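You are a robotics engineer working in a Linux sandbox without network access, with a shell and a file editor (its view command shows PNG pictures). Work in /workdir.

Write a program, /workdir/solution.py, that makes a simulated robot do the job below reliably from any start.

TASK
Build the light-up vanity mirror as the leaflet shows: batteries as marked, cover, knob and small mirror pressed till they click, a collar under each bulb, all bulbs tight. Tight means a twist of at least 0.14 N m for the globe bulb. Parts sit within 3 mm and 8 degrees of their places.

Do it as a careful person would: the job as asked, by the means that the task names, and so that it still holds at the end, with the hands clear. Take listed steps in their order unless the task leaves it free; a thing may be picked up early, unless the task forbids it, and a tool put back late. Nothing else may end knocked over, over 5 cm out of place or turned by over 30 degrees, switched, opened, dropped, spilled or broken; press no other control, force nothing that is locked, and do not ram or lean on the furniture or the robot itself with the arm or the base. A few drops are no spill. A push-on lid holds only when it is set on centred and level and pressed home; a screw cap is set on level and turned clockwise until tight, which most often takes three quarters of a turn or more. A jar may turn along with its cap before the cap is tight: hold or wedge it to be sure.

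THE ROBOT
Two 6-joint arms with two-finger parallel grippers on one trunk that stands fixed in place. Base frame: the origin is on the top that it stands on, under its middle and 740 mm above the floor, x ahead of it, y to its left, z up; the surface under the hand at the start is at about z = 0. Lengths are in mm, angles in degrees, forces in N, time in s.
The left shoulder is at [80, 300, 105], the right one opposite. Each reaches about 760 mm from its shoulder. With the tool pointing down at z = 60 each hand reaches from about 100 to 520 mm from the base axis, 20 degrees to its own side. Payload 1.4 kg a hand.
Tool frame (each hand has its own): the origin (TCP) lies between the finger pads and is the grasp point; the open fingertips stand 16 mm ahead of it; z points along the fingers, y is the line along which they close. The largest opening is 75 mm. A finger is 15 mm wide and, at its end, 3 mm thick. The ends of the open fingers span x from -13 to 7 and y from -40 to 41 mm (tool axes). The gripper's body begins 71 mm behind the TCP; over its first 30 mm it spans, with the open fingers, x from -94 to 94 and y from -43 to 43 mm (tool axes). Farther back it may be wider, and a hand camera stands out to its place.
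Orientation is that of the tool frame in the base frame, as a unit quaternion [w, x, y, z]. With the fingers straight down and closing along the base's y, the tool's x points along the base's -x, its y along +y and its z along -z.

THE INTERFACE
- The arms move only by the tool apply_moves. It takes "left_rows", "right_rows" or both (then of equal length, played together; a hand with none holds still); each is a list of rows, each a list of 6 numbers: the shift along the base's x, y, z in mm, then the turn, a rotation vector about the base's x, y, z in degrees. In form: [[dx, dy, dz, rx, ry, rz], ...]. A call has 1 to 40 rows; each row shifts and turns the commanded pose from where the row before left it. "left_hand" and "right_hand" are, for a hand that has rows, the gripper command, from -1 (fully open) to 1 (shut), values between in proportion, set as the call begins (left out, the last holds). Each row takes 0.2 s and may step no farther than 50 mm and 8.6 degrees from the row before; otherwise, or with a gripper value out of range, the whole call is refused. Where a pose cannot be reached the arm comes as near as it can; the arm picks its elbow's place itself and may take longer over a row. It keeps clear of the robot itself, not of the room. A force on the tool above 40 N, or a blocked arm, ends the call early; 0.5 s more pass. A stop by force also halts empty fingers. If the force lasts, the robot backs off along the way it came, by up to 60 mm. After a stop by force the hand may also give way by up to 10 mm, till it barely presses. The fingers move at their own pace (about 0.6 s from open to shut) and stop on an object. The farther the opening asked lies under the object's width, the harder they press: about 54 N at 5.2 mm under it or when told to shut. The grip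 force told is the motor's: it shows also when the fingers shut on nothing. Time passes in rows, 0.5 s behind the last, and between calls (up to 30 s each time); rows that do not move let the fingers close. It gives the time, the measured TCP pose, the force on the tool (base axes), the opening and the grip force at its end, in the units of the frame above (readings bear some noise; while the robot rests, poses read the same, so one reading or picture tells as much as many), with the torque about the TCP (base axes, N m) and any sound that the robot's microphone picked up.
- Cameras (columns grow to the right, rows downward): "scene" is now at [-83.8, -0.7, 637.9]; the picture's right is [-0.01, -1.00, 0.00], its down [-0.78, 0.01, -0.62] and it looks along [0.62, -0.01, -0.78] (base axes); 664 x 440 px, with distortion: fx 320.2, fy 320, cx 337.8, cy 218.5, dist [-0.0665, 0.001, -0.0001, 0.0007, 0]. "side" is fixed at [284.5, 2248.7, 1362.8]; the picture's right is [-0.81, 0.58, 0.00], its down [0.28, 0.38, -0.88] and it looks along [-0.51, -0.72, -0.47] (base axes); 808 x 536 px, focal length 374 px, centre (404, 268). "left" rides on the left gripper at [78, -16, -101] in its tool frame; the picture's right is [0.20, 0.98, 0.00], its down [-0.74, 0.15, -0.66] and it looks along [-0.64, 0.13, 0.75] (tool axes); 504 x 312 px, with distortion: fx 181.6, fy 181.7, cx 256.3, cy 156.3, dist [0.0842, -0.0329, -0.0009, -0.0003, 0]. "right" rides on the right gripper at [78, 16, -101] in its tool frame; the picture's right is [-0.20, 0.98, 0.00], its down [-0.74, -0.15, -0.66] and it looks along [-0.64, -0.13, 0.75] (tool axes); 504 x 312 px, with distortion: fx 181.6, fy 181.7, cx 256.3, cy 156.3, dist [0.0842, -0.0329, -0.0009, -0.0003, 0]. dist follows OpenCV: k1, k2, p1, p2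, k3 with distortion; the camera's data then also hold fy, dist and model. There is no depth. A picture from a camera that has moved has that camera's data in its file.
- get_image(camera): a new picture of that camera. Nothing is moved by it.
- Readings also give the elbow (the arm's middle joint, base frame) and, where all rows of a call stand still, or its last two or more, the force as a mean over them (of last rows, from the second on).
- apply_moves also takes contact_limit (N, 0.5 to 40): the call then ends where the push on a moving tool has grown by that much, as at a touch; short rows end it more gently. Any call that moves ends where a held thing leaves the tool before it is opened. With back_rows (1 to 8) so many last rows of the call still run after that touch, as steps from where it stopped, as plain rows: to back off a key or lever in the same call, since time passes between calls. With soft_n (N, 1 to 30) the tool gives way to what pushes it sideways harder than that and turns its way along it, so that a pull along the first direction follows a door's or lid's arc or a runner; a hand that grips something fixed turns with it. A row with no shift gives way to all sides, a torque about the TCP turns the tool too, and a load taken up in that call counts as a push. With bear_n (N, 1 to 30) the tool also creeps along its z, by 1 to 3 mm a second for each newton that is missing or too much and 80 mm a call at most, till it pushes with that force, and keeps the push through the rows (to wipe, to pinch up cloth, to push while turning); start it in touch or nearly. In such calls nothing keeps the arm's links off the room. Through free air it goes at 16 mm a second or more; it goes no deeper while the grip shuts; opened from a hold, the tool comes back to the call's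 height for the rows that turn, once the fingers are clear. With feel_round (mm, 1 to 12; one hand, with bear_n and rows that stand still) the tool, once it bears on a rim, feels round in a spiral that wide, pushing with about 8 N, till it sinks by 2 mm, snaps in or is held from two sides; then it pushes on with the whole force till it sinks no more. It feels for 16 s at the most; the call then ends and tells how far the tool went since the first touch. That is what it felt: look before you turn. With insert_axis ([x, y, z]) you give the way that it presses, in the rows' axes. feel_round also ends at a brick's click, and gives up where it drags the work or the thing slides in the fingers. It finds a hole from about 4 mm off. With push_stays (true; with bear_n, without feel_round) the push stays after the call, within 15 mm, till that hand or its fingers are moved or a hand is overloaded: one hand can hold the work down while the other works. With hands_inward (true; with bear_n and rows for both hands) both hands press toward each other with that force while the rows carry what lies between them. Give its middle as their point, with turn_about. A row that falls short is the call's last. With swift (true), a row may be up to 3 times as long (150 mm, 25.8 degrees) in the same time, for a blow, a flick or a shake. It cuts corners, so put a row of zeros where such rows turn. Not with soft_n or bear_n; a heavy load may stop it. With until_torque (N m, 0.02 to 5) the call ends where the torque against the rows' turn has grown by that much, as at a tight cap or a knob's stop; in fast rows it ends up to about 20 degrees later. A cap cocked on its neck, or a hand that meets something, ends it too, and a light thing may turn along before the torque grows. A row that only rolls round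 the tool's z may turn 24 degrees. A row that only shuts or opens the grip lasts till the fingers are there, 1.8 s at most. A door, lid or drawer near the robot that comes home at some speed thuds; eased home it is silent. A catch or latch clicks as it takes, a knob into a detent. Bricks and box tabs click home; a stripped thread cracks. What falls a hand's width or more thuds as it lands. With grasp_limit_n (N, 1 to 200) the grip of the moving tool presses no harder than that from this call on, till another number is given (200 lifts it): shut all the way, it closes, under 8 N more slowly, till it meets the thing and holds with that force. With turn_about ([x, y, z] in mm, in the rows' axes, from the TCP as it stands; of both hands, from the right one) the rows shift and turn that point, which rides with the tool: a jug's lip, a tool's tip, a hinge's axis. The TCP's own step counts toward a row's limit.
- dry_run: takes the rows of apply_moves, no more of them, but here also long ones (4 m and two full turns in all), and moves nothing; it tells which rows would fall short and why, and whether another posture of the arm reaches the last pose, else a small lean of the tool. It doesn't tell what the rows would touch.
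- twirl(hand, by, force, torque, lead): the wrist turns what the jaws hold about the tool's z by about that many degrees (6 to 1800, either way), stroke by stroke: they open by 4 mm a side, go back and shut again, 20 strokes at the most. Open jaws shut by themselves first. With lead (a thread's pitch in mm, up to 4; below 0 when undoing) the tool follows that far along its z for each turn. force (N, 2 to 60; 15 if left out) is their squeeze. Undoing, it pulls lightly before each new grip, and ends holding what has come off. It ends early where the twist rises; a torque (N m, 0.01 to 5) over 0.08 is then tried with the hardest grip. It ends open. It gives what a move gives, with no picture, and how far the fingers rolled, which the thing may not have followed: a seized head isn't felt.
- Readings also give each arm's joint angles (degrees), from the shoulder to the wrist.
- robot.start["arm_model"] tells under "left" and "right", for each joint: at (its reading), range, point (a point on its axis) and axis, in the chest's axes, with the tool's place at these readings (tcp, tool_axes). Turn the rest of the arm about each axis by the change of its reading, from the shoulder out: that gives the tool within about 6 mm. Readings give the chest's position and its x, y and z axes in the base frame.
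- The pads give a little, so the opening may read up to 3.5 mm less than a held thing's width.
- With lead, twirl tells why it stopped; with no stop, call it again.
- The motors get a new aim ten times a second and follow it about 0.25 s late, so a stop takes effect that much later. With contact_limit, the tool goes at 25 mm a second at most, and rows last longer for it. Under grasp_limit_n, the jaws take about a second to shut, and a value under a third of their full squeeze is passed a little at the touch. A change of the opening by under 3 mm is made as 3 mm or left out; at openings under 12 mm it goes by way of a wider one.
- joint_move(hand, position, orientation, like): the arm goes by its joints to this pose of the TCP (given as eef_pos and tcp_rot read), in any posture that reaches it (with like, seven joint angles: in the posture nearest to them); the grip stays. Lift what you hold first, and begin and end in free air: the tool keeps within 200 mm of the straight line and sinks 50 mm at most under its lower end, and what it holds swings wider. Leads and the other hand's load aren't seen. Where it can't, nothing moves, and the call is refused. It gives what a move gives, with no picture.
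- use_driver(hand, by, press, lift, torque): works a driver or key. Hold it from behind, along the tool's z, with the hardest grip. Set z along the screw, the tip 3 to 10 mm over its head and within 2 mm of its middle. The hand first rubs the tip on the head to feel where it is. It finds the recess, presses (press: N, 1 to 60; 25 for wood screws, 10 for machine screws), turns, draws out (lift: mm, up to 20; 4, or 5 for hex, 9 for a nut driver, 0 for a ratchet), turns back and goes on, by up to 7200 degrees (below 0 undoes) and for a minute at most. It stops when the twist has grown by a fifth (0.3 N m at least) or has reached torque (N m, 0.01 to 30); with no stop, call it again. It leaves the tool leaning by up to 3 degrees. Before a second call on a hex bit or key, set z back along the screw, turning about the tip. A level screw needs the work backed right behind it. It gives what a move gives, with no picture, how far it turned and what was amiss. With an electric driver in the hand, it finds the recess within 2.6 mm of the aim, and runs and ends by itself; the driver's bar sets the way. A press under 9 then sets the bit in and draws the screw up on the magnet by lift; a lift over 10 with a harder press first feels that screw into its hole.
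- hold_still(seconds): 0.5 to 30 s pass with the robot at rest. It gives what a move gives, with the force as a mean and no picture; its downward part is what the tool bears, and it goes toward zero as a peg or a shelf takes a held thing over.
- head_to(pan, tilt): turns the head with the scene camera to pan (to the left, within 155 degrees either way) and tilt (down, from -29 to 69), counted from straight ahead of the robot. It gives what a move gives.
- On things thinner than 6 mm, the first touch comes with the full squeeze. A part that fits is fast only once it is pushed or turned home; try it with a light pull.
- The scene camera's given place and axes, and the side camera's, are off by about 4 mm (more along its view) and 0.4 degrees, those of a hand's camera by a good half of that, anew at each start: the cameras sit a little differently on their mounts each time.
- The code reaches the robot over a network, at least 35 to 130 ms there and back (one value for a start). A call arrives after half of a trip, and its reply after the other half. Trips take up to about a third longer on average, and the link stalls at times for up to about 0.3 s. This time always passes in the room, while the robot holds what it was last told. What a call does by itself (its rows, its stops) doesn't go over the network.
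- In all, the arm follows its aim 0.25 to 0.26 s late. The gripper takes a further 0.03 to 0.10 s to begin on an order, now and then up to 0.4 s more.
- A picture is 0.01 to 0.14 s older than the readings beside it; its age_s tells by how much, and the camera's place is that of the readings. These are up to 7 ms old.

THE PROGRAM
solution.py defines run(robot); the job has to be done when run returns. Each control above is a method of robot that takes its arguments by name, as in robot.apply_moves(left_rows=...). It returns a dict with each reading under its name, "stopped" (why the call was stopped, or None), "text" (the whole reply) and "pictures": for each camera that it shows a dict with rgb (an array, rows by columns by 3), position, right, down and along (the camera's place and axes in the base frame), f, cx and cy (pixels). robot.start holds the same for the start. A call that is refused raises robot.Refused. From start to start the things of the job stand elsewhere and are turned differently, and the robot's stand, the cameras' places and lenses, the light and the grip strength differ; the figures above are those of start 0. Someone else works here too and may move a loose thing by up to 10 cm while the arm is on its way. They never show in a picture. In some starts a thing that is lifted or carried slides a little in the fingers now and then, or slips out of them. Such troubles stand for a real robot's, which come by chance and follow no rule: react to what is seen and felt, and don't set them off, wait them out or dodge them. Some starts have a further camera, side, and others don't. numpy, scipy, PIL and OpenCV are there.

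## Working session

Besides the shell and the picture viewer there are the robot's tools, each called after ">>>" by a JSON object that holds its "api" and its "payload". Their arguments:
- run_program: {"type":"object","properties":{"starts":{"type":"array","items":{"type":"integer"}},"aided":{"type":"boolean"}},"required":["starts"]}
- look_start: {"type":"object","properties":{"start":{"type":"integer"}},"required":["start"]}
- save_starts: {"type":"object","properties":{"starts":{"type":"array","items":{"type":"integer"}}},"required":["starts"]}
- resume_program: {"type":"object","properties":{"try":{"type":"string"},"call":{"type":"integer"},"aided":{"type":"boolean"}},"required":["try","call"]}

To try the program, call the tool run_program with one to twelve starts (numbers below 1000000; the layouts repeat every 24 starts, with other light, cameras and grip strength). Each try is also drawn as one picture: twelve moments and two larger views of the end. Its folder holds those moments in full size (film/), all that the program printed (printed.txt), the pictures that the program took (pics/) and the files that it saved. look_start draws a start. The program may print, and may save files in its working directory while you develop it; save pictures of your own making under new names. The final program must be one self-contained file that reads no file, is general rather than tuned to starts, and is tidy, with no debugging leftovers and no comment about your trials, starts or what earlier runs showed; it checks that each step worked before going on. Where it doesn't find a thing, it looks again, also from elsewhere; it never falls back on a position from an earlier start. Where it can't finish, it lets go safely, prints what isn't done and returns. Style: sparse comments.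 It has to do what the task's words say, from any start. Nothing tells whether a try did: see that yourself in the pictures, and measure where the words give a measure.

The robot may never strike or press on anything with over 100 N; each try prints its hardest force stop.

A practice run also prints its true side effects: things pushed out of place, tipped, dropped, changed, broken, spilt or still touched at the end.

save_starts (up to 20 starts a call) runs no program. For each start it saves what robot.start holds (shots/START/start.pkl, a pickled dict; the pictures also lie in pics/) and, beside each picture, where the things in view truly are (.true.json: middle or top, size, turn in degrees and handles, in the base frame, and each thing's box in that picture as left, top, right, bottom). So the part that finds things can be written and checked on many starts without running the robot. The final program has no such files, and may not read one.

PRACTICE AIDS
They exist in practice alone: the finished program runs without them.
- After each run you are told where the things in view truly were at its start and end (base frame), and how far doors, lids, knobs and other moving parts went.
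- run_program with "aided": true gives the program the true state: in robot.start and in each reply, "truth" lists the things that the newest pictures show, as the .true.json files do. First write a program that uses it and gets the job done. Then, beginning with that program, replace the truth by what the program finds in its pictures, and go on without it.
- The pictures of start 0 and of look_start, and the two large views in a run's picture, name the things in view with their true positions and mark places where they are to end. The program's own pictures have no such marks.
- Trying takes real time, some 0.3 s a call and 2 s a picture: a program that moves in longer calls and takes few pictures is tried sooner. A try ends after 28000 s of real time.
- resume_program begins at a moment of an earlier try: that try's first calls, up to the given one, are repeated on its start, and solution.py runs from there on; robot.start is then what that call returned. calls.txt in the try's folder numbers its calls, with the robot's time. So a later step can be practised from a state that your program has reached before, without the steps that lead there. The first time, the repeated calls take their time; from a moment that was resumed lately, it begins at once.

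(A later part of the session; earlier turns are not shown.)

```bash
cd /workdir; cat src/g_plan.py src/h_hands.py
```

```text
# ---------------------------------------------------------- choosing a grasp

Plan = collections.namedtuple('Plan', 'cost arm part grasp goal')


def away(T, height):
    """Tool poses raised within the plane between the fingers."""
    y = T[..., :3, 1]
    return pose(height * unit(Z - y[..., 2:] * y)) @ T


class Planner(Bench):
    def rate(self, arm, part, T, opening, rise):
        """The cost of putting the tool at each pose from above; infinite where it can't."""
        cost = np.full(len(T), np.inf)
        a, above = arm.solve(T), arm.solve(away(T, rise))
        margin = np.minimum(arm.margin(a), arm.margin(above))
        ok = (margin > 2.5) & (T[:, 2, 2] < -.45)
        if not ok.any():
            return cost
        other = self.other(arm)
        solids = self.solids(None, [part]) + self.arm_solids(other, other.home)
        near = [s for s in solids if s.distance(T[ok][:, :3, 3]).min() < 330]
        floors, things = [s for s in near if s.floor], [s for s in near if not s.floor]
        hand = hand_balls(arm, opening)
        low, high = body_balls(arm, a[ok], hand), body_balls(arm, above[ok], hand)
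        fingers = np.arange(2 * len(FINGER)) + low.shape[1] - len(hand)
        room = np.minimum(clearance(low, things, table=False), clearance(high, things, table=False))
        body = clearance(np.delete(low, fingers, 1), floors + things)
        tips = clearance(low[:, fingers], floors)
        penalty = (40 * np.exp(-room / 2.5) + 40 * np.exp(-body / 5) + 30 * np.exp(-margin[ok] / 5)
                   + .008 * angle(T[ok][:, :3, 2], -Z) ** 2 + .02 * abs(a[ok][:, 5]))
        cost[ok] = np.where((room > 1 - 2.5 * min(2, part.failures)) & (body > 3) & (tips > .5), penalty, np.inf)
        return cost

    def outlook(self, arm, T):
        """A cost for seeing little of the frame from these tool poses."""
        p = apply(inv(T @ arm.mount()) @ self.frame(), PROBES[::3])
        x, y = p[..., 0] / p[..., 2], p[..., 1] / p[..., 2]
        seen = (p[..., 2] > 30) & (abs(x) < 1.25) & (abs(y) < .8) & ((y < -.2) | (abs(x) > .55))
        return 25 * np.exp(-seen.sum(-1) / 12)

    def carry_plan(self, arm, part, start, goals, later=None):
        """The cheapest grasp to take the part at start and set it at one of the goals.

        later is what each goal will cost afterwards; without it the goals are on the frame.
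        """
        options = []
        for family in part.grasps(later is None):
            cost = family.cost + self.rate(arm, part, start @ family.T, family.spread, 30)
            cost += self.random.uniform(0, 8 * part.failures, len(cost))
            options += [family._replace(T=G, cost=c) for G, c in zip(family.T, cost) if c < np.inf]
        best, known = Plan(np.inf, arm, part, None, None), {}
        for grasp in sorted(options, key=lambda grasp: grasp.cost):
            if grasp.cost + (0 if later is None else later.min()) >= best.cost:
                break
            T = goals @ grasp.T
            keys = [t.tobytes() for t in (T + 1e-7).round(2) + 0]
            if any(key not in known for key in keys):
                cost = self.rate(arm, part, T, grasp.width + 8, 22)
                known.update(zip(keys, cost + (self.outlook(arm, T) if later is None else later)))
            cost = grasp.cost + np.array([known[key] for key in keys])
            if cost.min() < best.cost:
                best = Plan(cost.min(), arm, part, grasp, goals[cost.argmin()])
        return best

    def adapted(self, plan, goals):
        """The goal to head for, now that it is known how the part sits in the hand."""
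        arm, part = plan.arm, plan.part
        if norm(gap(part.T, inv(plan.grasp.T))[3:]) < 7 and arm.margin(arm.solve(plan.goal @ inv(part.T))) > 2:
            return plan.goal
        T = goals @ inv(part.T)
        cost = self.rate(arm, part, raised(T, 3), arm.opening + 8, 20) + self.outlook(arm, T)
        if np.isinf(cost.min()):
            raise Trouble(f'the {part.name} sits badly in the fingers')
        return goals[cost.argmin()]

    def direct_plan(self, part, start, goal):
        arms = [arm for arm in self.arms if max(norm((T - arm.foot)[:2, 3]) for T in (start, goal)) < 720]
        plans = [self.carry_plan(arm, part, start, goal @ part.alike()) for arm in arms]
        return min(plans + [Plan(np.inf, None, part, None, None)], key=lambda plan: plan.cost)

    def free_spots(self, part, arms):
        """Poses in which the part can lie for a while, handy for these arms."""
        points = apply(self.board, spots(range(-280, 181, 20), range(-420, 421, 20), 0))
        points[:, 2] = self.floor(points)
        things = [s for s in self.solids(None, [part]) if not s.floor] + frame_solids(self.frame())[:1]
        room = clearance(np.c_[points + 25 * Z, 0 * points[:, 0] + 35][:, None], things, False)
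        merit = 2 * room - sum(abs(norm(points - arm.foot[:3, 3], axis=1) - 290) for arm in arms)
        poses = []
        for i in peaks(np.where((room > 8) & (points[:, 0] > 90), merit + 1e3, 0), points, 45, 30, 0):
            T = pose(points[i]) @ part.rests()
            balls = carried(T, part.balls)
            level = (self.floor(balls[:, None, :, :3] + 22 * circle(4)[:, None]) == points[i, 2]).all((1, 2))
            poses.append(T[level & (clearance(balls, things, False) > 16)])
        return np.concatenate([T for T in poses if len(T)][:5] + [np.zeros((0, 4, 4))])

    def relay_plan(self, part, goal):
        """The cheapest way to lay the part down where it is easier to take to the goal."""
        nearest = lambda T: min(self.arms, key=lambda arm: norm((T - arm.foot)[:2, 3]))
        arm, alike = nearest(part.T), part.alike()
        rests = self.free_spots(part, (arm, nearest(goal)))
        later = np.array([self.direct_plan(part, T, goal).cost for T in rests])
        keep = np.argsort(later)[:14]
        if not np.isfinite(later).any():
            return Plan(np.inf, arm, part, None, None)
        return self.carry_plan(arm, part, part.T, (rests[keep, None] @ alike).reshape(-1, 4, 4),
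                               np.repeat(later[keep], len(alike)))

    def sweep_plan(self, arm, part):
        """The best clockwise sweep of the tool round a standing bulb, in the bulb's axes."""
        best = (-np.inf, None)
        for tilt in (0, 9, -9, 17, -17, 25, -25, 33, -33):
            G = turn(Z, np.arange(360, -180, -5)) @ turn(Y, tilt) @ DOWN @ pose((0, 0, -4))
            T = self.frame() @ part.place @ G
            cost = np.maximum(*(self.rate(arm, part, raised(T, h), 54, 20) for h in (0, part.lodge - part.seat)))
            good = (cost - .008 * tilt ** 2 < 15)[1:] & (abs(np.diff(arm.solve(T), axis=0)).max(1) < 11)
            for start in np.flatnonzero(good[:72]):
                count = np.r_[good[start:start + 32], False].argmin()
                merit = count - cost[start + 1:start + count + 1].mean()
                if count > 5 and merit > best[0]:
                    best = (merit, G[start + 1:start + count + 1])
        return best


# ------------------------------------------------------- taking and setting down

class Handler(Planner):
    def grip(self, arm, opening, force=200):
        arm.send([arm.command], grasp_limit_n=force, **{f'{arm.name}_hand': 1 - min(75, opening) / 37.5})

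    def resync(self, arm):
        """After a stop the commanded pose is unknown; a joint move sets it anew."""
        command = arm.read.copy()
        T = arm.foot @ forward(command)
        quaternion = np.roll(Rotation.from_matrix(T[:3, :3]).as_quat(), 1)
        arm.take(self.robot.joint_move(hand=arm.name, position=T[:3, 3].tolist(), orientation=quaternion.tolist()))
        arm.command, arm.adrift = command, False

    def go(self, arm, T, step=14, **options):
        path = arm.straight(T)
        if arm.margin(path).min() < -3:
            raise Trouble('out of reach')
        return arm.glide(path, step, rest=1, **options)

    def above(self, arm, T, height, lift=away, ease=0):
        """Joint angles as near to this height over T as the arm reaches; ease trades height for margin."""
        heights = np.linspace(height, 10, 16)
        a = arm.solve(np.array([lift(T, h) for h in heights]))
        margin = arm.margin(a)
        if margin.max() < 1:
            raise Trouble('out of reach')
        return a[np.where(margin > 1, heights + ease * np.minimum(margin, 9), 0).argmax()]

    def rise(self, arm, height, lift=away, step=10):
        arm.learn(self.go(arm, arm.tool(self.above(arm, arm.tool(), height, lift)), step))

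    def holds(self, arm):
        return abs(arm.opening - arm.held.grasp.width) < 2.5 + .05 * arm.held.grasp.width

    def weigh(self, arm, view, clear=True):
        """Fit where the held part sits in the hand; it may have slid down or turned between the pads."""
        part, near = arm.held, copy.copy(view)
        if not self.holds(arm):
            raise Trouble(f'the {part.name} slipped out')
        near.T, down = arm.mount(), -arm.tool()[2, :3] * [1, 0, 1]
        ray = unit(part.guess[:3, 3] - near.T[:3, 3])
        spread = np.diag([1, 1.3, 1, 2, 5, 2]) ** 2
        spread[:3, :3] += 1.5 ** 2 * np.outer(ray, ray) + 3 ** 2 * np.outer(down, down)
        fits = [fit_part(part, part.T, [near], part.guess, spread, (4, 3, 2, 2))]
        if clear:
            shifts = np.array([k * down + x * X for k in range(-3, 13) for x in (-2, 0, 2)])
            spins = np.outer([0, 3, -3, 6, -6, 10, -10, 15, -15, 21, -21, 28, -28, 36, -36], Y)
            fits += [fit_part(part, T, [near], pose(part.guess[:3, 3], T[:3, :3]), spread, (3, 2, 2))
                     for T in promising(part, part.guess, near, shifts, spins)]

        def merit(fit):
            step = gap(fit[0], part.guess)
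            return (fit[1] + .3 * colour_scores(part.marks, fit[0][None], [near])[0]
                    - .02 * np.sqrt(step @ np.linalg.solve(spread, step)))
        part.T, part.share = max(fits, key=merit)
        if clear:
            part.guess = part.T

    def spot(self, part, view):
        """Make sure that the part lies about where it was thought to, and follow it."""
        before = part.T
        self.examine(part, [view], (5, 3, 2))
        others = [p for p in self.loose() if p is not part]
        for rival in self.detect(before[:3, 3] + spots((-25, 0, 25), (-25, 0, 25), 0), [view], [type(part)]):
            if rival.score > part.score + .06 and not any(map(rival.overlaps, others)):
                part.T, part.score = rival.T, rival.score
        if part.score < .17:
            self.mislay(part, before)
            raise Trouble(f'the {part.name} is gone')
        twins = part.T @ part.twins
        part.T = twins[np.einsum('kij,ij->k', twins[:, :3, :3], before[:3, :3]).argmax()]
        change = gap(part.T, before)
        if norm(change[:3]) > 16 or norm(change[3:]) > 18:
            raise Trouble(f'the {part.name} lies otherwise')

    def mislay(self, part, T):
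        self.parts.remove(part)
        self.suspects.append(T[:3, 3])

    def pinch(self, arm, part, grasp):
        """Shut on the part, and not on the rails that it may lie between."""
        T = part.T @ grasp.T
        for _ in range(7):
            self.go(arm, T, 7)
            short = gap(arm.tool(), T)[2]
            if short > 4:
                self.go(arm, away(T, short + 5), 6)
                T = raised(part.T @ grasp.T, 1.5) @ pose(self.random.uniform(-2.5, 2.5) * Y)
                continue
            self.grip(arm, 0, 8)
            extra = arm.opening - grasp.width
            if -.06 * grasp.width < extra < 2.5:
                return self.grip(arm, 0, part.grip)
            self.grip(arm, grasp.spread)
            if not isinstance(part, Battery):
                break
            T = raised(T, 2 if extra > 0 else -2.5)
            self.go(arm, away(T, 8), 6)
        self.suspects.append(part.T[:3, 3])
        raise Trouble(f'no hold on the {part.name}')

    def pick(self, arm, part, grasp):
        self.park(self.other(arm))
        self.travel(arm, self.above(arm, part.T @ grasp.T, 85, ease=3))
        self.grip(arm, grasp.spread)
        self.spot(part, self.look(arm))
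        arm.learn(self.go(arm, arm.tool(self.above(arm, part.T @ grasp.T, 28))))
        self.spot(part, self.look(arm))
        self.pinch(arm, part, grasp)
        part.grasp = grasp
        part.origin, part.T = (part.T, arm.tool()), inv(arm.tool()) @ part.T
        part.T[1, 3] = 0
        part.guess, part.holder, arm.held = part.T, arm, part
        self.rise(arm, 35, raised)
        self.weigh(arm, self.look(arm))

    def release(self, arm):
        part = arm.held
        self.grip(arm, arm.opening + 9)
        part.T, part.holder, arm.held = arm.tool() @ part.T, None, None
        self.rise(arm, 45, step=8)

    def lay(self, arm, goal):
        part = arm.held
        self.travel(arm, self.above(arm, goal @ inv(part.T), 25, raised))
        self.weigh(arm, self.look(arm))
        self.go(arm, raised(goal, -.5) @ inv(part.T), 5)
        self.release(arm)
        part.T = goal

    def put_back(self, arm):
        part, (place, tool) = arm.held, arm.held.origin
        lowest = lambda T: (carried(T, part.balls) @ [0, 0, 1, -1]).min()
        self.travel(arm, self.above(arm, tool, 35, raised))
        self.go(arm, raised(tool, lowest(place) - lowest(tool @ part.T) + .5), 5)
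        self.release(arm)
        self.suspects.append(place[:3, 3])

    def sight(self, arm, clear=True):
        """Look at the frame and the held part, and note how far off the arm's own idea is."""
        view = self.look(arm)
        if view.local is None and clear and view.quality[1] > 40:
            self.doubt(5, 2)
            if not self.register(view):
                raise Trouble('the frame is not where it was')
        if view.local is not None or clear:
            arm.fix = view.T @ inv(arm.tool() @ arm.mount())
        if arm.held:
            self.weigh(arm, view, clear)
        return view

    def seen(self, arm):
        """The held part's pose in the frame's axes."""
        return inv(self.frame()) @ arm.fix @ arm.tool() @ arm.held.T

    def tool_for(self, arm, wanted):
        return inv(arm.fix) @ self.frame() @ wanted @ inv(arm.held.T)

    def peck(self, arm, aim):
        """Hover over the aim, then come down by the shoulder alone so that no other joint slips."""
        a = arm.solve(self.tool_for(arm, aim))
        if arm.margin(a) < -1:
            raise Trouble('out of reach')
        way = self.frame()[:3, :3].T @ jacobian(a)[:3, 1]
        swing = np.eye(6)[1] / -way[2]
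        for _ in range(3):
            arm.glide([a - 4.5 * swing], 3, rest=1)
            miss = gap(self.seen(arm), aim)[:3]
            miss, height = miss - way * miss[2] / way[2], miss[2]
            if norm(miss) < .9:
                break
            a = arm.solve(self.tool_for(arm, pose(-.4 * miss) @ aim))
        arm.glide([arm.angles() + (height + 7.5) * swing], 2.5, rest=1)

    def insert(self, arm, goal):
        """Lower the held part into its seat, trying wherever it most likely is until it passes the rim."""
        part = arm.held
        top = raised(goal, part.rim - part.seat)
        self.travel(arm, self.above(arm, self.frame() @ top @ inv(part.T), 22, raised))
        self.sight(arm)
        arm.learn(self.go(arm, self.tool_for(arm, raised(top, 9)), 6))
        ray = unit(self.seen(arm)[:3, 3] - (inv(self.frame()) @ self.sight(arm, False).T)[:3, 3])
        doubt, mean = 1.7 ** 2 * np.outer(ray, ray) + .7 ** 2 * np.eye(3), np.zeros(3)
        grid = spots(*[np.arange(-5, 5.1, .5)] * 2, 0)
        fits = lambda offsets: np.exp(-norm((offsets @ goal[:3, :3])[..., :2] / part.slack, axis=-1) ** 4)
        near, untried = fits(grid[:, None] - grid), np.ones(len(grid))
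        for attempt in range(24):
            d = (grid - mean)[:, :2]
            belief = untried * (1 + (d @ np.linalg.inv(doubt[:2, :2]) * d).sum(1) / 4) ** -3
            self.peck(arm, pose(grid[(near @ belief).argmax()] + mean[2] * Z) @ top)
            landed = gap(self.seen(arm), top)[:3]
            if landed[2] < mean[2] - 3.8:
                self.go(arm, self.tool_for(arm, pose(landed * [1, 1, 0] + (part.lodge - part.seat - 2) * Z) @ goal),
                        3, push=-2 * Z)
                if self.seen(arm)[2, 3] < part.lodge + 3.5 + mean[2]:
                    break
                self.go(arm, self.tool_for(arm, pose(landed * [1, 1, 0] + 4 * Z) @ top), 4)
            elif attempt == 0:
                gain = doubt[2] / (doubt[2, 2] + .6 ** 2)
                mean, doubt = gain * np.clip(landed[2], -3, 4), doubt - np.outer(gain, doubt[2])
            untried *= 1 - .75 * fits(grid - landed)
            if attempt % 6 == 5:
                self.go(arm, self.tool_for(arm, raised(top, 12)), 6)
                self.sight(arm)
        else:
            raise Trouble(f'the {part.name} does not go in')
        self.sight(arm, False)
        if self.lean(part, self.seen(arm)) > 9 or self.seen(arm)[2, 3] > part.lodge + 6:
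            raise Trouble(f'the {part.name} has turned in the fingers')

    def lean(self, part, T):
        return abs(90 - angle(T[:3, 0], Z)) if isinstance(part, Battery) else angle(T[:3, 2], Z)

    def press(self, arm):
        """Push down harder and harder until it clicks."""
        force = 6
        while force < 32 and not arm.clicked:
            force += 4.5
            arm.send([arm.aim(arm.angles(), 0, -f * Z) for f in (force - 2, force, force)])
        arm.send([arm.aim(arm.angles(), 0, -f * Z) for f in (force / 2, 0)])

    def tap(self, arm, part):
        """Press a part home with the shut fingertips."""
        spin, tilt = combinations(range(0, 360, 15), (0, 12, -12, 24, -24))
        T = (self.frame() @ pose((*part.place[:2, 3], part.lodge + part.half))
             @ turn(Z, spin) @ turn(Y, tilt) @ DOWN @ pose((-2, 0, -16)))
        cost = self.rate(arm, part, T, 0, 20) + .05 * norm(np.nan_to_num(arm.solve(T)) - arm.angles(), axis=1)
        if np.isfinite(cost.min()):
            T = T[cost.argmin()]
            self.grip(arm, 0, 20)
            self.travel(arm, self.above(arm, T, 14, raised))
            self.go(arm, raised(T, -2), 4)
            self.press(arm)
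            self.rise(arm, 45, raised)
            self.grip(arm, 60)

    def stroke(self, arm, T):
        """Sweep through the poses; gives the twist that the motors hold at the end."""
        a = arm.solve(inv(arm.fix) @ T)
        if arm.margin(a).min() < -3:
            raise Trouble('out of reach')
        arm.glide(a, rest=1)
        return arm.effort() @ (a[-1] - a[-2]) / 5

    def screw(self, part):
        """Turn the bulb in until the lightly pinching pads slip at a twist well over the one asked."""
        (merit, G), arm = max(((self.sweep_plan(arm, part), arm) for arm in self.arms), key=lambda o: o[0][0])
        if G is None:
            raise Trouble('no room to turn the bulb')
        swept, depth = 5 * (len(G) - 1), part.lodge - part.seat
        sweep = lambda turned: raised(self.frame() @ part.place @ G, depth * max(0, 1 - turned / THREAD))
        self.park(self.other(arm))
        self.travel(arm, self.above(arm, sweep(0)[0], 50))
        self.grip(arm, 54)
        self.sight(arm)
        self.go(arm, inv(arm.fix) @ sweep(0)[0], 8)
        idle, turned, force, firm = self.stroke(arm, sweep(0)), 0, 14, 0
        while firm < 2 and turned < 1.7 * THREAD:
            self.stroke(arm, sweep(turned)[::-1])
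            self.grip(arm, 0, force)
            if abs(arm.opening - part.width) > 4:
                break
            turned += swept
            twist = self.stroke(arm, sweep(turned - swept / 2)) - idle
            firm = firm + 1 if twist > 1.4 * TIGHT else 0
            if not firm and turned > THREAD + swept:
                force = min(30, 1.25 * force)
            self.grip(arm, 52)
        self.rise(arm, 50, step=8)
        return arm, firm == 2
```

```bash
cd /workdir; cat src/i_job.py dev/harness.py dev/mk.sh dev/brief.sh dev/c6.py dev/x8.py; ls dev runs
```

```text
# ----------------------------------------------------------------- the job

class Seat:
    def __init__(self, kind, xy, yaw=0):
        self.kind, self.T, self.part = kind, pose((*xy, kind.seat)) @ turn(Z, yaw), None


class Assembly(Handler):
    def prepare(self):
        views = self.calibrate()
        self.scan(self.cells(), views)
        plus = [('red', sign, spots((-1.5, 0, 1.5), sign * np.array([17, 18.5, 20]), 31)) for sign in (1, -1)]
        ends = colour_scores(plus, self.frame() @ pose([(*xy, 0) for xy in BAYS]), views)
        self.seats = ([Seat(Battery, xy, 90 if end > 0 else -90) for xy, end in zip(BAYS, ends)]
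                      + [Seat(Cover, HOLDER, 90), Seat(Knob, SHAFT), Seat(Mirror, PEG)]
                      + [Seat(kind, xy) for kind in (Collar, Bulb) for xy in SOCKETS])

    def choose(self, seat):
        """The next carry for this seat, and whether it ends there."""
        parts, goal = [p for p in self.loose() if isinstance(p, seat.kind)], self.frame() @ seat.T
        if not parts:
            self.scan(self.cells(True))
            raise Trouble(f'no {seat.kind.name} was in sight')
        for part in parts:
            part.T = self.grounded(part)
        price = lambda plan: plan.cost + 12 * plan.part.failures + 150 * max(0, .4 - plan.part.score)
        direct = min((self.direct_plan(p, p.T, goal) for p in parts), key=price)
        if direct.cost > 36 or direct.part.failures > 1:
            parts.sort(key=lambda p: norm((p.T - goal)[:3, 3]) + 200 * p.failures - 500 * p.score)
            for part in parts:
                relay = self.relay_plan(part, goal)
                if price(relay) + 4 < price(direct):
                    return relay, False
        if direct.grasp is None:
            for part in parts:
                part.failures += 1
            raise Trouble(f'no {seat.kind.name} can be taken')
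        return direct, True

    def confirm(self, arm, part):
        """Look whether the part is in its place."""
        view, double = self.sight(arm, False), type(part)(part.T)
        T, share = fit_part(double, part.T, [view], part.T, (2, 2, 1.5, 4, 4, 4), (4, 2, 2))
        miss, ray = gap(T, part.T)[:3], unit(T[:3, 3] - view.T[:3, 3])
        return share > .25 and norm(miss - .6 * ray * (ray @ miss)) < 3 and self.lean(part, T) < 8

    def fit(self, plan, seat):
        arm, part = plan.arm, plan.part
        before = self.frame()
        self.pick(arm, part, plan.grasp)
        goal, arm.clicked = inv(before) @ self.adapted(plan, before @ seat.T @ part.alike()), False
        self.insert(arm, goal)
        if part.clicks and norm(part.T[:3, 3]) < 30:
            self.press(arm)
        self.release(arm)
        part.place, part.T = goal, self.frame() @ goal
        try:
            if part.clicks and not arm.clicked and self.confirm(arm, part):
                self.tap(arm, part)
            fast = arm.clicked or not part.clicks
            if isinstance(part, Bulb):
                arm, fast = self.screw(part)
            if not (fast and self.confirm(arm, part)):
                raise Trouble(f'the {part.name} is not home')
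            seat.part = part
        finally:
            if not seat.part:
                self.mislay(part, part.T)
        self.doubt(.4, .15)

    def free_hands(self):
        """Lift the hands, and put back what they hold."""
        for arm in self.arms:
            part = arm.held
            if part and not self.holds(arm):
                arm.held = None
                self.mislay(part, arm.tool())
            elif not part and arm.tool()[2, 3] < 140:
                self.grip(arm, arm.opening + 12)
            if arm.tool()[2, 3] < 140:
                with contextlib.suppress(Trouble):
                    self.rise(arm, 45, raised)
            if arm.adrift:
                self.resync(arm)
            if arm.held:
                self.put_back(arm)

    def reframe(self):
        middle = self.frame()[:3, 3] + 30 * Z
        for arm in sorted(self.arms, key=lambda arm: norm(middle - arm.foot[:3, 3])) * 2:
            if self.face(arm, middle + self.random.normal(0, 20, 3), (300, 420), 50):
                view = self.snap(arm)
                if self.register(view) or self.find_frame(view):
                    return
        raise Trouble('the mirror frame is not to be seen')

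    def recover(self):
        self.free_hands()
        self.reframe()
        if self.suspects:
            cells = self.cells(True)
            near = norm(cells[:, None, :2] - np.array(self.suspects)[:, :2], axis=2).min(1) < 150
            if near.any():
                self.scan(cells[near])
            self.suspects = []

    def fill(self, seat):
        shaken = False
        for _ in range(14):
            plan = None
            try:
                if shaken:
                    self.recover()
                shaken = False
                plan, final = self.choose(seat)
                if final:
                    return self.fit(plan, seat)
                self.pick(plan.arm, plan.part, plan.grasp)
                self.lay(plan.arm, self.adapted(plan, plan.goal @ plan.part.twins[::3]))
            except (Trouble, self.robot.Refused) as trouble:
                print(f'trying again: {trouble}')
                shaken = True
                if plan:
                    plan.part.failures += 1
        raise Trouble(f'the {seat.kind.name} could not be fitted')

    def finish(self):
        for _ in range(3):
            with contextlib.suppress(Trouble, self.robot.Refused):
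                self.free_hands()
                for arm in self.arms:
                    self.park(arm)
                return


def run(robot):
    job = Assembly(robot)
    try:
        job.prepare()
        for seat in job.seats:
            job.fill(seat)
        print('the mirror is built')
    except (Trouble, robot.Refused) as trouble:
        missing = ', '.join(seat.kind.name for seat in job.seats if not seat.part)
        print(f'{trouble}; not fitted: {missing or "any part"}')
    job.finish()


# ======== development harness
import pickle, traceback, time, os
LOG=open('log.txt','w')
def log(*a):
    with np.printoptions(precision=1,suppress=True,linewidth=200): print(*a,file=LOG,flush=True)
TN={'globe bulb':'Bulb','dimmer knob':'Knob','battery':'Battery','magnifying mirror':'Mirror','battery cover':'Cover','bulb collar':'Collar'}
FRT=np.array([(345,70),(295,220),(345,-230),(295,120),(345,20),(345,170),(345,120),(295,320),(295,520)])
def six(T): return np.r_[T[:3,3],heading(T[:3,0]),angle(T[:3,2],Z)]
def centre(p,T): return apply(T,[(0,0,-13 if isinstance(p,Bulb) else 0)])[0]
class Spy:
    def __init__(s,robot): s.r=robot; s.n=0; s.last=None; s.start=robot.start; s.Refused=robot.Refused; s.clock=0; s.truth=None
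    def __getattr__(s,k):
        f=getattr(s.r,k)
        def g(*a,**kw):
            t0=time.time()
            try: r=s.last=f(*a,**kw)
            except s.Refused as e: log('   REFUSED',k,str(e)[:200]); raise
            SPENT[k]=SPENT.get(k,0)+np.array([1,time.time()-t0]); s.n+=1; s.clock=r.get('clock',s.clock)
            if k=='get_image': s.truth=r.get('truth')
            odd={x:r[x] for x in r if x not in s.start and x not in ('truth','taken') and 'joints allow' not in x and 'mean force' not in x}
            if k!='dry_run' and (r.get('stopped') or odd): log('   call',s.n,k,odd or r.get('stopped'))
            return r
        return g
SPENT={}; VIEWS=[]; _fit=fit_part; _print=print
def fit_part(part,T,views,*a):
    r=_fit(part,T,views,*a)
    if views and hasattr(views[-1],'fits') and True: views[-1].fits[1:]=[]; views[-1].fits.append((type(part).__name__,inv(views[-1].T)@r[0],r[1]))
    return r
def print(*a,**k):
    if 'file' not in k: log('PRINT',*a)
    _print(*a,**k)
_Assembly=Assembly
class Assembly(_Assembly):
    def origin(s): return np.r_[FRT[norm(FRT-s.board[:2,3],axis=1).argmin()],0]
    def true(s,part,local):
        c=[(np.array(t['centre'])-s.origin(),t) for t in s.robot.truth or [] if TN.get(t['name'])==type(part).__name__]
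        if not c: return ''
        c,t=min(c,key=lambda c:norm(c[0]-centre(part,local))); return 'true %s y%.0f t%.0f'%(c.astype(int).tolist(),t['yaw'],t['tilt'])
    def snap(s,arm):
        v=super().snap(arm); v.n=s.robot.n; v.truth=s.robot.truth; v.held=arm.held and arm.held.name; v.mount=arm.mount(); v.frame=s.frame(); v.fits=[]
        VIEWS.append(v)
        for old in VIEWS[-60:-59]: old.maps={}
        return v
    def scan(s,cells,views=()):
        old=s.loose(); super().scan(cells,views); F=inv(s.frame())
        log('SCAN',len(cells),'call',s.robot.n,' '.join('%s%.0f(%d,%d,%d)'%(p.name[:3],100*p.score,*(F@p.T)[:3,3].round()) for p in s.loose() if p not in old))
    def choose(s,seat):
        s.plans=getattr(s,'plans',0)+1
        t=time.process_time(); plan,final=super().choose(seat); p=plan.part
        log('PLAN' if final else 'RELAY',p.name,plan.arm.name,'cost %.0f spread %.0f tilts %.0f %.0f'%(plan.cost,plan.grasp.spread,angle((p.T@plan.grasp.T)[:3,2],-Z),angle((plan.goal@plan.grasp.T)[:3,2],-Z)),six(inv(s.frame())@p.T),'->',(inv(s.frame())@plan.goal)[:3,3],'%.0fs'%(time.process_time()-t),'call',s.robot.n)
        return plan,final
    def spot(s,part,view):
        try: super().spot(part,view)
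        finally: view.fits.insert(0,(type(part).__name__,inv(view.T)@part.T,part.score)); L=inv(s.frame())@part.T; log('  spot',view.n,'%.2f'%part.score,centre(part,L),'t%.0f'%angle(L[:3,2],Z),s.true(part,L))
    def grip(s,arm,opening,force=200):
        super().grip(arm,opening,force)
        if force==8: log('  shut',arm.opening,'z %.1f'%arm.tool()[2,3],s.miss)
    def weigh(s,arm,view,*a):
        super().weigh(arm,view,*a); p=arm.held; view.fits.insert(0,(type(p).__name__,inv(arm.mount())@p.T,p.share))
        if view.n!=getattr(s,'sighting',None): log('  weigh',view.n,gap(p.T,inv(p.grasp.T)),'%.2f'%view.fits[0][2],arm.opening)
    def sight(s,arm,*a):
        s.sighting=s.robot.n+1; v=super().sight(arm,*a); p=arm.held
        if p: L=s.seen(arm); log('  sight',v.n,centre(p,L),'lean %.1f'%s.lean(p,L),s.true(p,L),'| %d/%d %.2f'%(*v.quality[:2],v.fits[0][2]))
        return v
    def go(s,arm,T,step=14,**k):
        r=super().go(arm,T,step,**k)
        if arm.held and step<4: log('    go',six(s.seen(arm)),arm.reply[arm.name+'_ft_force'])
        if step==7: s.miss=gap(arm.tool(),T)[:3]
        return r
    def peck(s,arm,aim):
        n=s.robot.n; super().peck(arm,aim); log('    peck',s.robot.n-n,aim[:3,3],'->',six(s.seen(arm)),arm.reply[arm.name+'_ft_force'])
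    def press(s,arm):
        n=s.robot.n; super().press(arm); log('  press','clicked' if arm.clicked else 'NO CLICK',s.robot.n-n-1,six(s.seen(arm)) if arm.held else 'tips')
    def stroke(s,arm,T):
        t=super().stroke(arm,T); s.tw=getattr(s,'tw',[])+[t]; return t
    def screw(s,part):
        s.tw=[]; r=super().screw(part); log('  screw',r[0].name,r[1],'idle %.2f'%s.tw[0],' '.join('%.2f'%(t-s.tw[0]) for t in s.tw[2::2])); return r
    def confirm(s,arm,part):
        r=super().confirm(arm,part); v=VIEWS[-1]; L=inv(s.frame())@v.T@v.fits[-1][1]; log('  confirm',v.n,r,'%.2f'%v.fits[-1][2],gap(L,part.place)[:3],'%.1f'%s.lean(part,L),s.true(part,part.place)); return r
    def recover(s):
        global TROUBLES; TROUBLES+=1
        if TROUBLES>MAXT: raise RuntimeError('too many troubles')
        super().recover()
    def prepare(s):
        if not RESUME: return super().prepare()
        st=pickle.load(open(RESUME,'rb')); now=s.robot.r.start; s.__dict__.update(st)
        for a in s.arms: a.robot=s.robot; a.errors=s.x[s.slots[a.name][0]:s.slots[a.name][-1]+1]
        s.robot.n=int(RESUME.split('/')[-1].split('.')[0])
    def fill(s,seat):
        if seat.part or (ONLY and not ONLY(s.seats.index(seat))): return
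        for a in s.arms: a.robot=None; a.reply={k:v for k,v in a.reply.items() if k!='pictures'}
        pickle.dump({k:v for k,v in s.__dict__.items() if k!='robot'},open('%d.state'%s.robot.n,'wb'))
        for a in s.arms: a.robot=s.robot
        log('== seat',s.seats.index(seat),seat.kind.name,'call',s.robot.n,'clock',s.robot.clock,'frame',s.x[-3:],*[(a.drag*100).T.astype(int).tolist() for a in s.arms if s.seats.index(seat)%6==0])
        super().fill(seat)
    def __init__(s,robot):
        global JOB; JOB=s
        global RESUME
        if robot.start['clock']>5:
            import glob
            def dist(f):
                r=max((a.reply for a in pickle.load(open(f,'rb'))['arms']),key=lambda r:r['clock'])
                return abs(r['clock']-robot.start['clock'])+sum(norm(np.subtract(r[k],robot.start[k])) for k in ('left_eef_pos','right_eef_pos'))
            RESUME=min(glob.glob('/workdir/runs/*/*.state'),key=dist)
            log('RESUME',RESUME)
        if RESUME: robot.start=pickle.load(open(os.path.dirname(RESUME)+'/start.pkl','rb'))
        pickle.dump(robot.start,open('start.pkl','wb')); super().__init__(robot)
for _c in (Battery,Cover,Knob,Mirror,Collar,Bulb,Arm,Seat,Grasp): _c.__module__='kit'
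import types, sys
sys.modules['kit']=_m=types.ModuleType('kit'); _m.__dict__.update({c.__name__:c for c in (Battery,Cover,Knob,Mirror,Collar,Bulb,Arm,Seat,Grasp)})
TROUBLES=0; MAXT=5; RESUME=None; ONLY=None; _run=run
def run(robot):
    t=time.time()
    try: _run(Spy(robot))
    except Exception: log(traceback.format_exc()); _print(traceback.format_exc()[-400:])
    B=JOB; log('END call',B.robot.n,'clock',B.robot.clock,'real %.0f'%(time.time()-t),'cpu %.0f'%time.process_time(),SPENT)
    out=[dict(n=v.n,h=v.arm.name,state=v.state,opening=v.opening,T=v.T,local=v.local,quality=v.quality,depth=cv2.imencode('.png',v.depth.astype(np.uint16))[1],truth=v.truth,held=v.held,mount=v.mount,frame=v.frame,fits=v.fits) for v in VIEWS]
    pickle.dump(dict(views=out,x=B.x,P=B.P,board=B.board,white=[a.white for a in B.arms],lens=[a.lens for a in B.arms],mount=[a.given_mount for a in B.arms]),open('log.pkl','wb'))
#!/bin/bash
# mk.sh [extra python line]
cd /workdir; cat src/[a-z]_*.py dev/harness.py > solution.py; [ -n "$1" ] && echo "$1" >> solution.py; python -c "import ast;ast.parse(open('solution.py').read())"
#!/bin/bash
# brief.sh dir : log without routine lines
grep -v -E '^    (peck|go)|^  sight|heard.: .snap|^  File|^    [a-z~^]|^  press clicked|confirm [0-9]+ True' $1/log.txt | sed -E 's/ \[\[.*//; s/ +/ /g' | cut -c1-${2:-170}
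exec(open('dev/lib.py').read())
import re
P=pickle.load(open('runs/027_start0/probe.pkl','rb'))
c=collections.Counter(re.sub(r'[-\d.]+','N',t)[:170] for a,t in P)
for k,v in c.most_common(6): print(v,k.replace('\n',' / '))
print([t for a,t in P if 'body' in t][3])
def probe(s):
    out=[]; rng=np.random.default_rng(0)
    for arm in s.arms: s.park(arm)
    arm=s.arms[0]
    while len(out)<700:
        T=pose((rng.uniform(20,330),rng.uniform(-60,520),rng.uniform(15,140)))@turn(Z,rng.uniform(0,360))@turn(Y,55*np.sqrt(rng.uniform()))@turn(Z,rng.uniform(0,360))@DOWN
        a=inverse(inv(arm.foot)@T)
        if arm.margin(a+arm.errors[:6])<1: continue
        if clearance(body_balls(arm,a+arm.errors[:6],hand_balls(arm,60)),s.solids(None)[:5],False)<-5: continue
        if norm((T-arm.foot)[:2,3])>210 and norm(T[:2,3])>260: continue
        P=forward(np.linspace(arm.command,a,9)); r=s.robot.r.dry_run(left_rows=[gap(b,c).tolist() for b,c in zip(P[1:],P)])
        out.append((a,r['text']))
    pickle.dump(out,open('probe.pkl','wb'))
def screw(self,part):
    (merit, G), arm = max(((self.sweep_plan(arm, part), arm) for arm in self.arms), key=lambda o: o[0][0])
    swept, depth = 5 * (len(G) - 1), part.lodge - part.seat
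    log('  sweep',arm.name,swept,'tilt',angle(G[0][:3,2],-Z))
    sweep = lambda turned: raised(self.frame() @ part.place @ G, depth * max(0, 1 - turned / THREAD))
    self.park(self.other(arm)); self.travel(arm, self.above(arm, sweep(0)[0], 50)); self.grip(arm, 54); self.sight(arm)
    self.go(arm, inv(arm.fix) @ sweep(0)[0], 8)
    def stroke(T,**k):
        a=arm.solve(inv(arm.fix)@T); a0=arm.tool()
        try: arm.glide(a,rest=1,**k); st=False
        except Trouble: st=True; log(arm.reply['text'][:260].replace('\n',' / '))
        tw=0 if st else arm.effort()@(a[-1]-a[-2])/5
        g=gap(arm.tool(),a0)
        log('   stroke',st,'rolled %.0f'%g[5],'tw %.2f'%tw,arm.reply[arm.name+'_wrist_torque'],arm.reply[arm.name+'_ft_force'],arm.opening,(inv(self.frame()@part.place)@arm.fix@arm.tool())[:3,3])
        return st,-g[5]
    stroke(sweep(0),until_torque=.17); turned=0; firm=0
    while turned<1500 and firm<3:
        if arm.adrift: self.resync(arm)
        a=arm.solve(inv(arm.fix)@sweep(turned)); k=norm(a-arm.angles(),axis=1).argmin(); arm.glide(a[k::-1],rest=1)
        self.grip(arm,0,14)
        st,d=stroke(sweep(turned+swept/2),until_torque=.17); turned+=d%360 if d<-30 else d; firm=firm+1 if st else 0
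        if arm.adrift:
            arm.take(self.robot.apply_moves(**{arm.name+'_rows':[[0]*6],arm.name+'_hand':1-52/37.5},grasp_limit_n=200))
        else: self.grip(arm,52)
        self.look(arm); log('     turned %.0f'%turned,self.true(part,part.place))
    if arm.adrift: self.resync(arm)
    self.rise(arm, 50, step=8)
    return arm,True
Assembly.screw=screw
_prep=Assembly.prepare
def prep(s):
    _prep(s)
    if PROBE: probe(s)
    for p in s.loose():
        if isinstance(p,Bulb) and p.T[2,3]>52: p.T=pose(p.T[:3,3])
Assembly.prepare=prep
dev:
ba.py
base0.py
brief.sh
c1.py
c2.py
c3.py
c4.py
c5.py
c6.py
e1.py
e2.py
e3.py
e4.py
e5.py
ed.py
err.py
err2.py
err3.py
err4.py
fake.py
geo0.py
harness.py
kin0.py
lib.py
lib0.py
mk.sh
mont.py
ov.py
p1.py
p2.py
show.py
src_old
t1.py
t10.py
t2.py
t3.py
t4.py
t5.py
t6.py
t7.py
t8.py
t9.py
vis0.py
x1.py
x2.py
x3.py
x4.py
x5.py
x6.py
x7.py
x8.py
y1.py
y2.py

runs:
003_start0
004_start0
005_start21
006_start0
006_start21
006_start4
006_start5
007_start0
008_start10
009_start0
009_start21
009_start5
010_start2
010_start7
011_start18
011_start2
011_start5
012_start5
013_start5
014_start5
015_start5
016_start5
017_start5
018_start5
019_start5
020_start5
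021_start5
022_start5
023_start0
023_start2
023_start5
023_start6
024_start0
025_start0
026_start0
027_start0
```

```bash
cd /workdir; cat runs/027_start0/log.txt | grep -v -E '^    (peck|go)' | cut -c1-220 | head -120; python dev/c6.py
```

```text
RESUME /workdir/runs/023_start0/479.state
== seat 12 bulb call 480 clock 857.9 frame [353.4  71.5   0.2] [[29, 27, 16, 44, 50, 32], [0, -26, 26, -32, 1, -6]] [[25, 29, 32, 65, 36, 41], [-16, 10, -13, -32, 0, 1]]
PLAN bulb left cost 16 spread 60 tilts 15 15 [ 75.1 238.8  57.2  -0.2   0. ] -> [ 97. 138.  78.] 2s call 480
  spot 483 0.72 [ 75.  239.2  44. ] t0 true [75, 240, 44] y-90 t0
  spot 485 0.58 [ 75.  239.3  44.3] t0 true [75, 240, 44] y-90 t0
  shut 39.1 z 60.7 [ 0.8 -0.1  2.3]
  weigh 490 [-0.6  0.2  0.6  0.1 -1.6 -0.2] 0.71 38.9
  sight 492 [ 97.4 137.6 108.4] lean 1.7 true [97, 138, 108] y-165 t2 | 65/88 0.72
  sight 494 [ 97.7 138.2  94. ] lean 0.2 true [98, 138, 93] y-165 t3 | 63/84 0.70
  sight 522 [ 98.  136.3  92.8] lean 1.8 true [98, 136, 92] y-165 t1 | 72/86 0.73
  sight 553 [ 96.5 136.4  95.1] lean 2.2 true [98, 136, 95] y-165 t0 | 61/91 0.64
  sight 585 [ 98.4 135.6  93.6] lean 1.9 true [100, 135, 94] y-166 t3 | 70/94 0.69
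  sight 613 [ 95.3 135.1  93.7] lean 1.6 true [97, 134, 94] y-166 t3 | 75/99 0.74
PRINT trying again: the bulb does not go in
SCAN 112 call 625 bul82(71,240,57) bul70(133,260,28) bul30(105,99,64)
PLAN bulb left cost 17 spread 60 tilts 15 15 [ 71.4 240.4  56.7   0.2   0. ] -> [ 97. 138.  78.] 2s call 625
  spot 628 0.75 [ 71.8 240.   43.8] t0 true [75, 239, 44] y-90 t0
  spot 630 0.64 [ 72.3 240.7  44. ] t0 true [75, 239, 44] y-90 t0
  shut 39.3 z 58.8 [-0.4 -1.6 -0.1]
  weigh 635 [-0.8  0.6 -2.2 -1.7 -4.9  0.2] 0.75 38.8
  sight 637 [ 97.  137.8 103. ] lean 1.6 true [99, 136, 103] y-165 t4 | 69/91 0.74
  sight 639 [ 98.1 138.8  92. ] lean 0.4 true [101, 137, 90] y-165 t3 | 65/80 0.64
  sight 664 [ 97.3 136.8  73. ] lean 2.4 true [101, 136, 73] y-165 t0 | 42/69 0.60
  sweep left 50 tilt 16.99999999999999
   stroke False rolled -50 tw 0.24 [0.03, -0.04, 0.03] [-3.6, 0.3, -1.7] 53.7 [ 2.4  1.4 11.8]
   call 674 apply_moves {'stopped in row 5 (left hand)': 'the torque grew by the amount asked; the commanded pose is now the measured one'}
clock: 1229.2 / left_eef_pos: [447.4, 206.2, 89.2] / left_tcp_rot: [0.112, 0.54, 0.83, -0.084] / left_ft_force: [0.7, -1.6, 1.2] / left_wrist_torque: [0.04, -0.15, -0.05] / left_opening: 38.9 / left_grasp_force: 13.4 / l
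   stroke True rolled -15 tw 0.00 [0.04, -0.15, -0.05] [0.7, -1.6, 1.2] 38.9 [-0.4  2.3 13.5]
     turned 15 true [101, 136, 73] y180 t0
   stroke False rolled -50 tw 0.59 [-0.04, -0.2, 0.04] [-3.2, -0.7, 0.0] 39.1 [-3.3  3.3  8.3]
     turned 65 true [101, 136, 73] y130 t0
   stroke False rolled -50 tw 0.68 [-0.02, -0.13, 0.04] [-3.0, 0.8, -0.2] 39.1 [-3.4  2.8  9.5]
     turned 115 true [101, 136, 73] y81 t0
   stroke False rolled -50 tw 0.69 [0.01, 0.0, 0.04] [-3.2, 0.7, -0.9] 39.3 [-4.9  3.3  8.9]
     turned 164 true [101, 136, 72] y31 t0
   stroke False rolled -49 tw 0.68 [0.02, 0.0, 0.05] [-3.5, 1.1, 0.0] 39.1 [-4.4  2.4  8.3]
     turned 214 true [101, 136, 72] y-18 t0
   stroke False rolled -49 tw 0.70 [0.03, 0.06, 0.03] [-3.2, -0.7, 0.3] 38.9 [-4.   2.3  9. ]
     turned 263 true [101, 136, 71] y-67 t0
   stroke False rolled -50 tw 0.66 [-0.04, 0.03, 0.03] [-4.5, 0.1, -1.1] 38.9 [-3.   1.4  7.9]
     turned 313 true [101, 136, 71] y-117 t0
   stroke False rolled -50 tw 0.81 [0.0, 0.06, 0.04] [-3.2, 1.0, 0.0] 38.9 [-3.2  1.6  7.5]
     turned 362 true [101, 136, 71] y-167 t0
   stroke False rolled -49 tw 0.63 [0.0, 0.03, 0.03] [-4.1, 0.8, 1.3] 38.9 [-3.1  1.3  7.6]
     turned 412 true [101, 136, 70] y144 t0
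   stroke False rolled -50 tw 0.83 [-0.04, 0.04, 0.05] [-3.8, 0.1, -0.3] 38.9 [-2.9  1.   7.9]
     turned 461 true [101, 136, 70] y94 t0
   stroke False rolled -50 tw 0.45 [0.0, -0.01, 0.04] [-3.8, 0.5, 0.0] 38.9 [-3.3  1.   7.2]
     turned 511 true [101, 136, 70] y45 t0
   stroke False rolled -50 tw 0.65 [0.03, -0.28, 0.09] [-7.6, 0.4, -1.0] 38.9 [-4.4  1.7  6.9]
     turned 560 true [101, 136, 69] y-5 t0
   stroke False rolled -50 tw 0.97 [0.0, -0.01, 0.06] [-3.6, 1.5, -0.1] 38.9 [-2.6  0.8  7. ]
     turned 610 true [101, 136, 69] y-54 t0
   stroke False rolled -49 tw 0.94 [-0.02, 0.02, 0.04] [-3.5, 0.6, -0.8] 38.9 [-1.9  0.5  6.5]
     turned 659 true [101, 136, 68] y-104 t0
   stroke False rolled -50 tw 0.60 [0.06, 0.0, 0.06] [-3.1, 0.9, 0.0] 38.9 [-3.4  1.2  6.8]
     turned 709 true [101, 136, 68] y-154 t0
   stroke False rolled -50 tw 0.52 [-0.02, -0.11, 0.02] [-2.2, -0.2, 0.2] 38.9 [-3.6  1.2  5.8]
     turned 759 true [101, 136, 68] y157 t0
   stroke False rolled -50 tw 0.54 [0.01, 0.11, 0.07] [-3.3, 0.3, -0.1] 38.9 [-3.3  1.   5.6]
     turned 809 true [101, 136, 67] y107 t0
   stroke False rolled -50 tw 0.69 [0.05, 0.07, 0.08] [-1.6, 0.6, 0.4] 38.9 [-3.2  1.2  6.3]
     turned 859 true [101, 136, 67] y57 t0
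   stroke False rolled -49 tw 0.80 [0.03, 0.02, 0.05] [-3.5, 1.7, -0.8] 38.9 [-2.6  1.3  5.8]
     turned 908 true [101, 136, 66] y8 t0
   stroke False rolled -50 tw 0.88 [-0.02, -0.21, 0.06] [-4.4, 0.4, -0.6] 38.9 [-3.6  1.3  4.6]
     turned 958 true [101, 136, 66] y-42 t0
   stroke False rolled -50 tw 0.64 [0.06, -0.03, 0.04] [-3.4, -0.5, -0.6] 38.9 [-2.7  1.2  5. ]
     turned 1008 true [101, 136, 66] y-91 t0
   stroke False rolled -49 tw 0.70 [0.02, 0.06, 0.05] [-3.8, -0.4, 0.0] 38.9 [-2.8  0.7  5. ]
     turned 1057 true [101, 136, 65] y-141 t0
   call 785 apply_moves {'stopped in row 4 (left hand)': 'the torque grew by the amount asked; the commanded pose is now the measured one'}
clock: 1446.1 / left_eef_pos: [446.4, 208.2, 80.2] / left_tcp_rot: [0.114, 0.537, 0.832, -0.086] / left_ft_force: [1.6, -0.6, 1.4] / left_wrist_torque: [-0.01, 0.05, -0.09] / left_opening: 38.9 / left_grasp_force: 9.0 / 
   stroke True rolled -15 tw 0.00 [-0.01, 0.05, -0.09] [1.6, -0.6, 1.4] 38.9 [-2.9 -0.2  4.5]
     turned 1072 true [101, 136, 65] y-155 t0
   call 791 apply_moves {'stopped in row 3 (left hand)': 'the torque grew by the amount asked; the commanded pose is now the measured one'}
clock: 1452.8 / left_eef_pos: [445.5, 208.9, 78.4] / left_tcp_rot: [0.121, 0.454, 0.879, -0.078] / left_ft_force: [1.8, 0.1, 0.7] / left_wrist_torque: [-0.03, 0.04, -0.12] / left_opening: 38.9 / left_grasp_force: 10.0 / 
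   stroke True rolled -4 tw 0.00 [-0.03, 0.04, -0.12] [1.8, 0.1, 0.7] 38.9 [-3.6 -0.9  2.9]
     turned 1076 true [101, 136, 65] y-159 t0
   call 797 apply_moves {'stopped in row 3 (left hand)': 'the torque grew by the amount asked; the commanded pose is now the measured one'}
clock: 1458.5 / left_eef_pos: [445.9, 207.9, 78.1] / left_tcp_rot: [0.121, 0.443, 0.885, -0.073] / left_ft_force: [1.8, 0.5, 0.6] / left_wrist_torque: [-0.04, 0.09, -0.12] / left_opening: 39.1 / left_grasp_force: 9.4 / l
   stroke True rolled -2 tw 0.00 [-0.04, 0.09, -0.12] [1.8, 0.5, 0.6] 39.1 [-2.5 -0.7  2.7]
     turned 1078 true [101, 136, 65] y-158 t0
  confirm 802 True 0.59 [ 0.1  0.3 -0.2] 1.4 true [101, 136, 65] y-158 t0
== seat 13 bulb call 802 clock 1463.0 frame [355.4  70.6  -0.6]
PLAN bulb right cost 14 spread 60 tilts 25 25 [  76.4 -237.7   56.5    0.6    0. ] -> [  97. -138.   78.] 2s call 802
  spot 806 0.72 [  76.8 -238.9   44.1] t0 true [75, -240, 44] y-90 t0
  spot 808 0.51 [  77.3 -239.2   43.6] t0 true [75, -240, 44] y-90 t0
  shut 39.3 z 59.0 [1.3 1.4 0.6]
  weigh 813 [ 0.2  0.6 -1.4  1.1 -4.3 -0.4] 0.63 38.8
  sight 815 [  99.3 -139.9  104.6] lean 6.2 true [99, -143, 105] y-31 t4 | 61/81 0.57
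  sight 817 [  99.1 -137.6   89.8] lean 3.1 true [98, -141, 90] y-31 t2 | 49/74 0.56
  sight 823 [  97.6 -137.5   73.6] lean 1.3 true [97, -140, 73] y-30 t0 | 32/60 0.56
  sweep right 140 tilt 24.99999999999999
   stroke False rolled -140 tw -0.20 [0.03, -0.02, 0.01] [-1.0, -0.8, -0.5] 53.7 [ 0.6  0.4 10.2]
   stroke False rolled -139 tw 0.20 [0.05, 0.02, 0.02] [-4.3, -2.0, -0.8] 38.9 [0.8 4.6 9.4]
     turned 139 true [97, -140, 72] y-170 t0
   stroke False rolled -139 tw 1.11 [0.02, -0.01, 0.07] [-3.2, -2.7, -0.3] 38.9 [0.4 3.2 8.7]
     turned 279 true [97, -140, 71] y51 t0
   stroke False rolled -139 tw 0.82 [0.24, -0.16, 0.01] [-4.8, -2.8, -0.7] 38.9 [0.7 4.2 6.9]
     turned 418 true [97, -140, 70] y-88 t0
   stroke False rolled -139 tw 0.43 [0.2, -0.1, 0.02] [-3.8, -2.9, -0.2] 38.9 [0.8 3.3 6.9]
     turned 557 true [97, -140, 69] y133 t0
   stroke False rolled -139 tw 0.17 [0.09, -0.01, 0.07] [-2.2, -1.6, -0.3] 39.1 [0.4 4.1 5.1]
     turned 696 true [97, -140, 68] y-6 t0
   stroke False rolled -140 tw 0.44 [0.16, -0.1, 0.08] [-4.3, -3.7, -0.8] 39.1 [1.2 5.2 4.1]
     turned 836 true [97, -140, 67] y-145 t0
   stroke False rolled -139 tw 0.63 [0.01, 0.1, 0.03] [-3.8, -2.2, 0.0] 38.9 [1.1 5.1 1.7]
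     turned 975 true [97, -140, 66] y76 t0
   stroke False rolled -138 tw 0.06 [0.08, -0.03, 0.21] [-2.1, -1.4, -0.5] 38.9 [0.7 2.4 1.9]
     turned 1113 true [97, -140, 65] y-30 t0
   stroke False rolled -138 tw 0.40 [0.03, 0.02, 0.25] [-3.7, -3.3, 0.7] 38.9 [0.3 2.  5.1]
     turned 1251 true [97, -140, 65] y-30 t0
   stroke False rolled -138 tw 0.21 [0.1, 0.02, 0.19] [-1.0, -2.0, -0.1] 38.9 [0.3 1.  4.1]
     turned 1389 true [97, -140, 65] y-30 t0
   call 883 apply_moves {'stopped in row 3 (right hand)': 'the torque grew by the amount asked; the commanded pose is now the measured one'}
clock: 1677.8 / left_eef_pos: [270.4, 402.8, 267.4] / left_tcp_rot: [0.321, -0.207, 0.921, 0.078] / left_ft_force: [0.4, 0.4, 0.5] / left_wrist_torque: [-0.02, 0.01, 0.01] / left_opening: 52.0 / left_grasp_force: 0.1 / l
   stroke True rolled -3 tw 0.00 [-0.03, 0.2, -0.18] [-1.8, -1.4, -0.9] 39.1 [-3.  -1.6  2. ]
     turned 1392 true [97, -140, 65] y-30 t0
   call 889 apply_moves {'stopped in row 3 (right hand)': 'the torque grew by the amount asked; the commanded pose is now the measured one'}
590 every row is in reach
49 left hand would fall short: row N (row N: the arm would meet the robot's body; short by N mm and N degrees; no clear posture reaches the last pose from here; it does with
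24 left hand would fall short: row N (row N: the arm would meet the robot's body; short by N mm and N degrees; no clear posture reaches the last pose from here)
14 left hand would fall short: row N, N (row N: the arm would meet the robot's body; short by N mm and N degrees; no clear posture reaches the last pose from here; it does w
12 left hand would fall short: row N, N (row N: the arm would meet the robot's body; short by N mm and N degrees; no clear posture reaches the last pose from here)
5 left hand would fall short: row N, N (row N: the arm would meet the robot's body; short by N mm and N degrees; another posture of the arm reaches the last pose)
left hand would fall short: row 7, 8 (row 7: the arm would meet the robot's body; short by 14.0 mm and 9.0 degrees; no clear posture reaches the last pose from here; it does with the tool turned by [7.0, 12.0, 5.0] degrees about the base axes)
```

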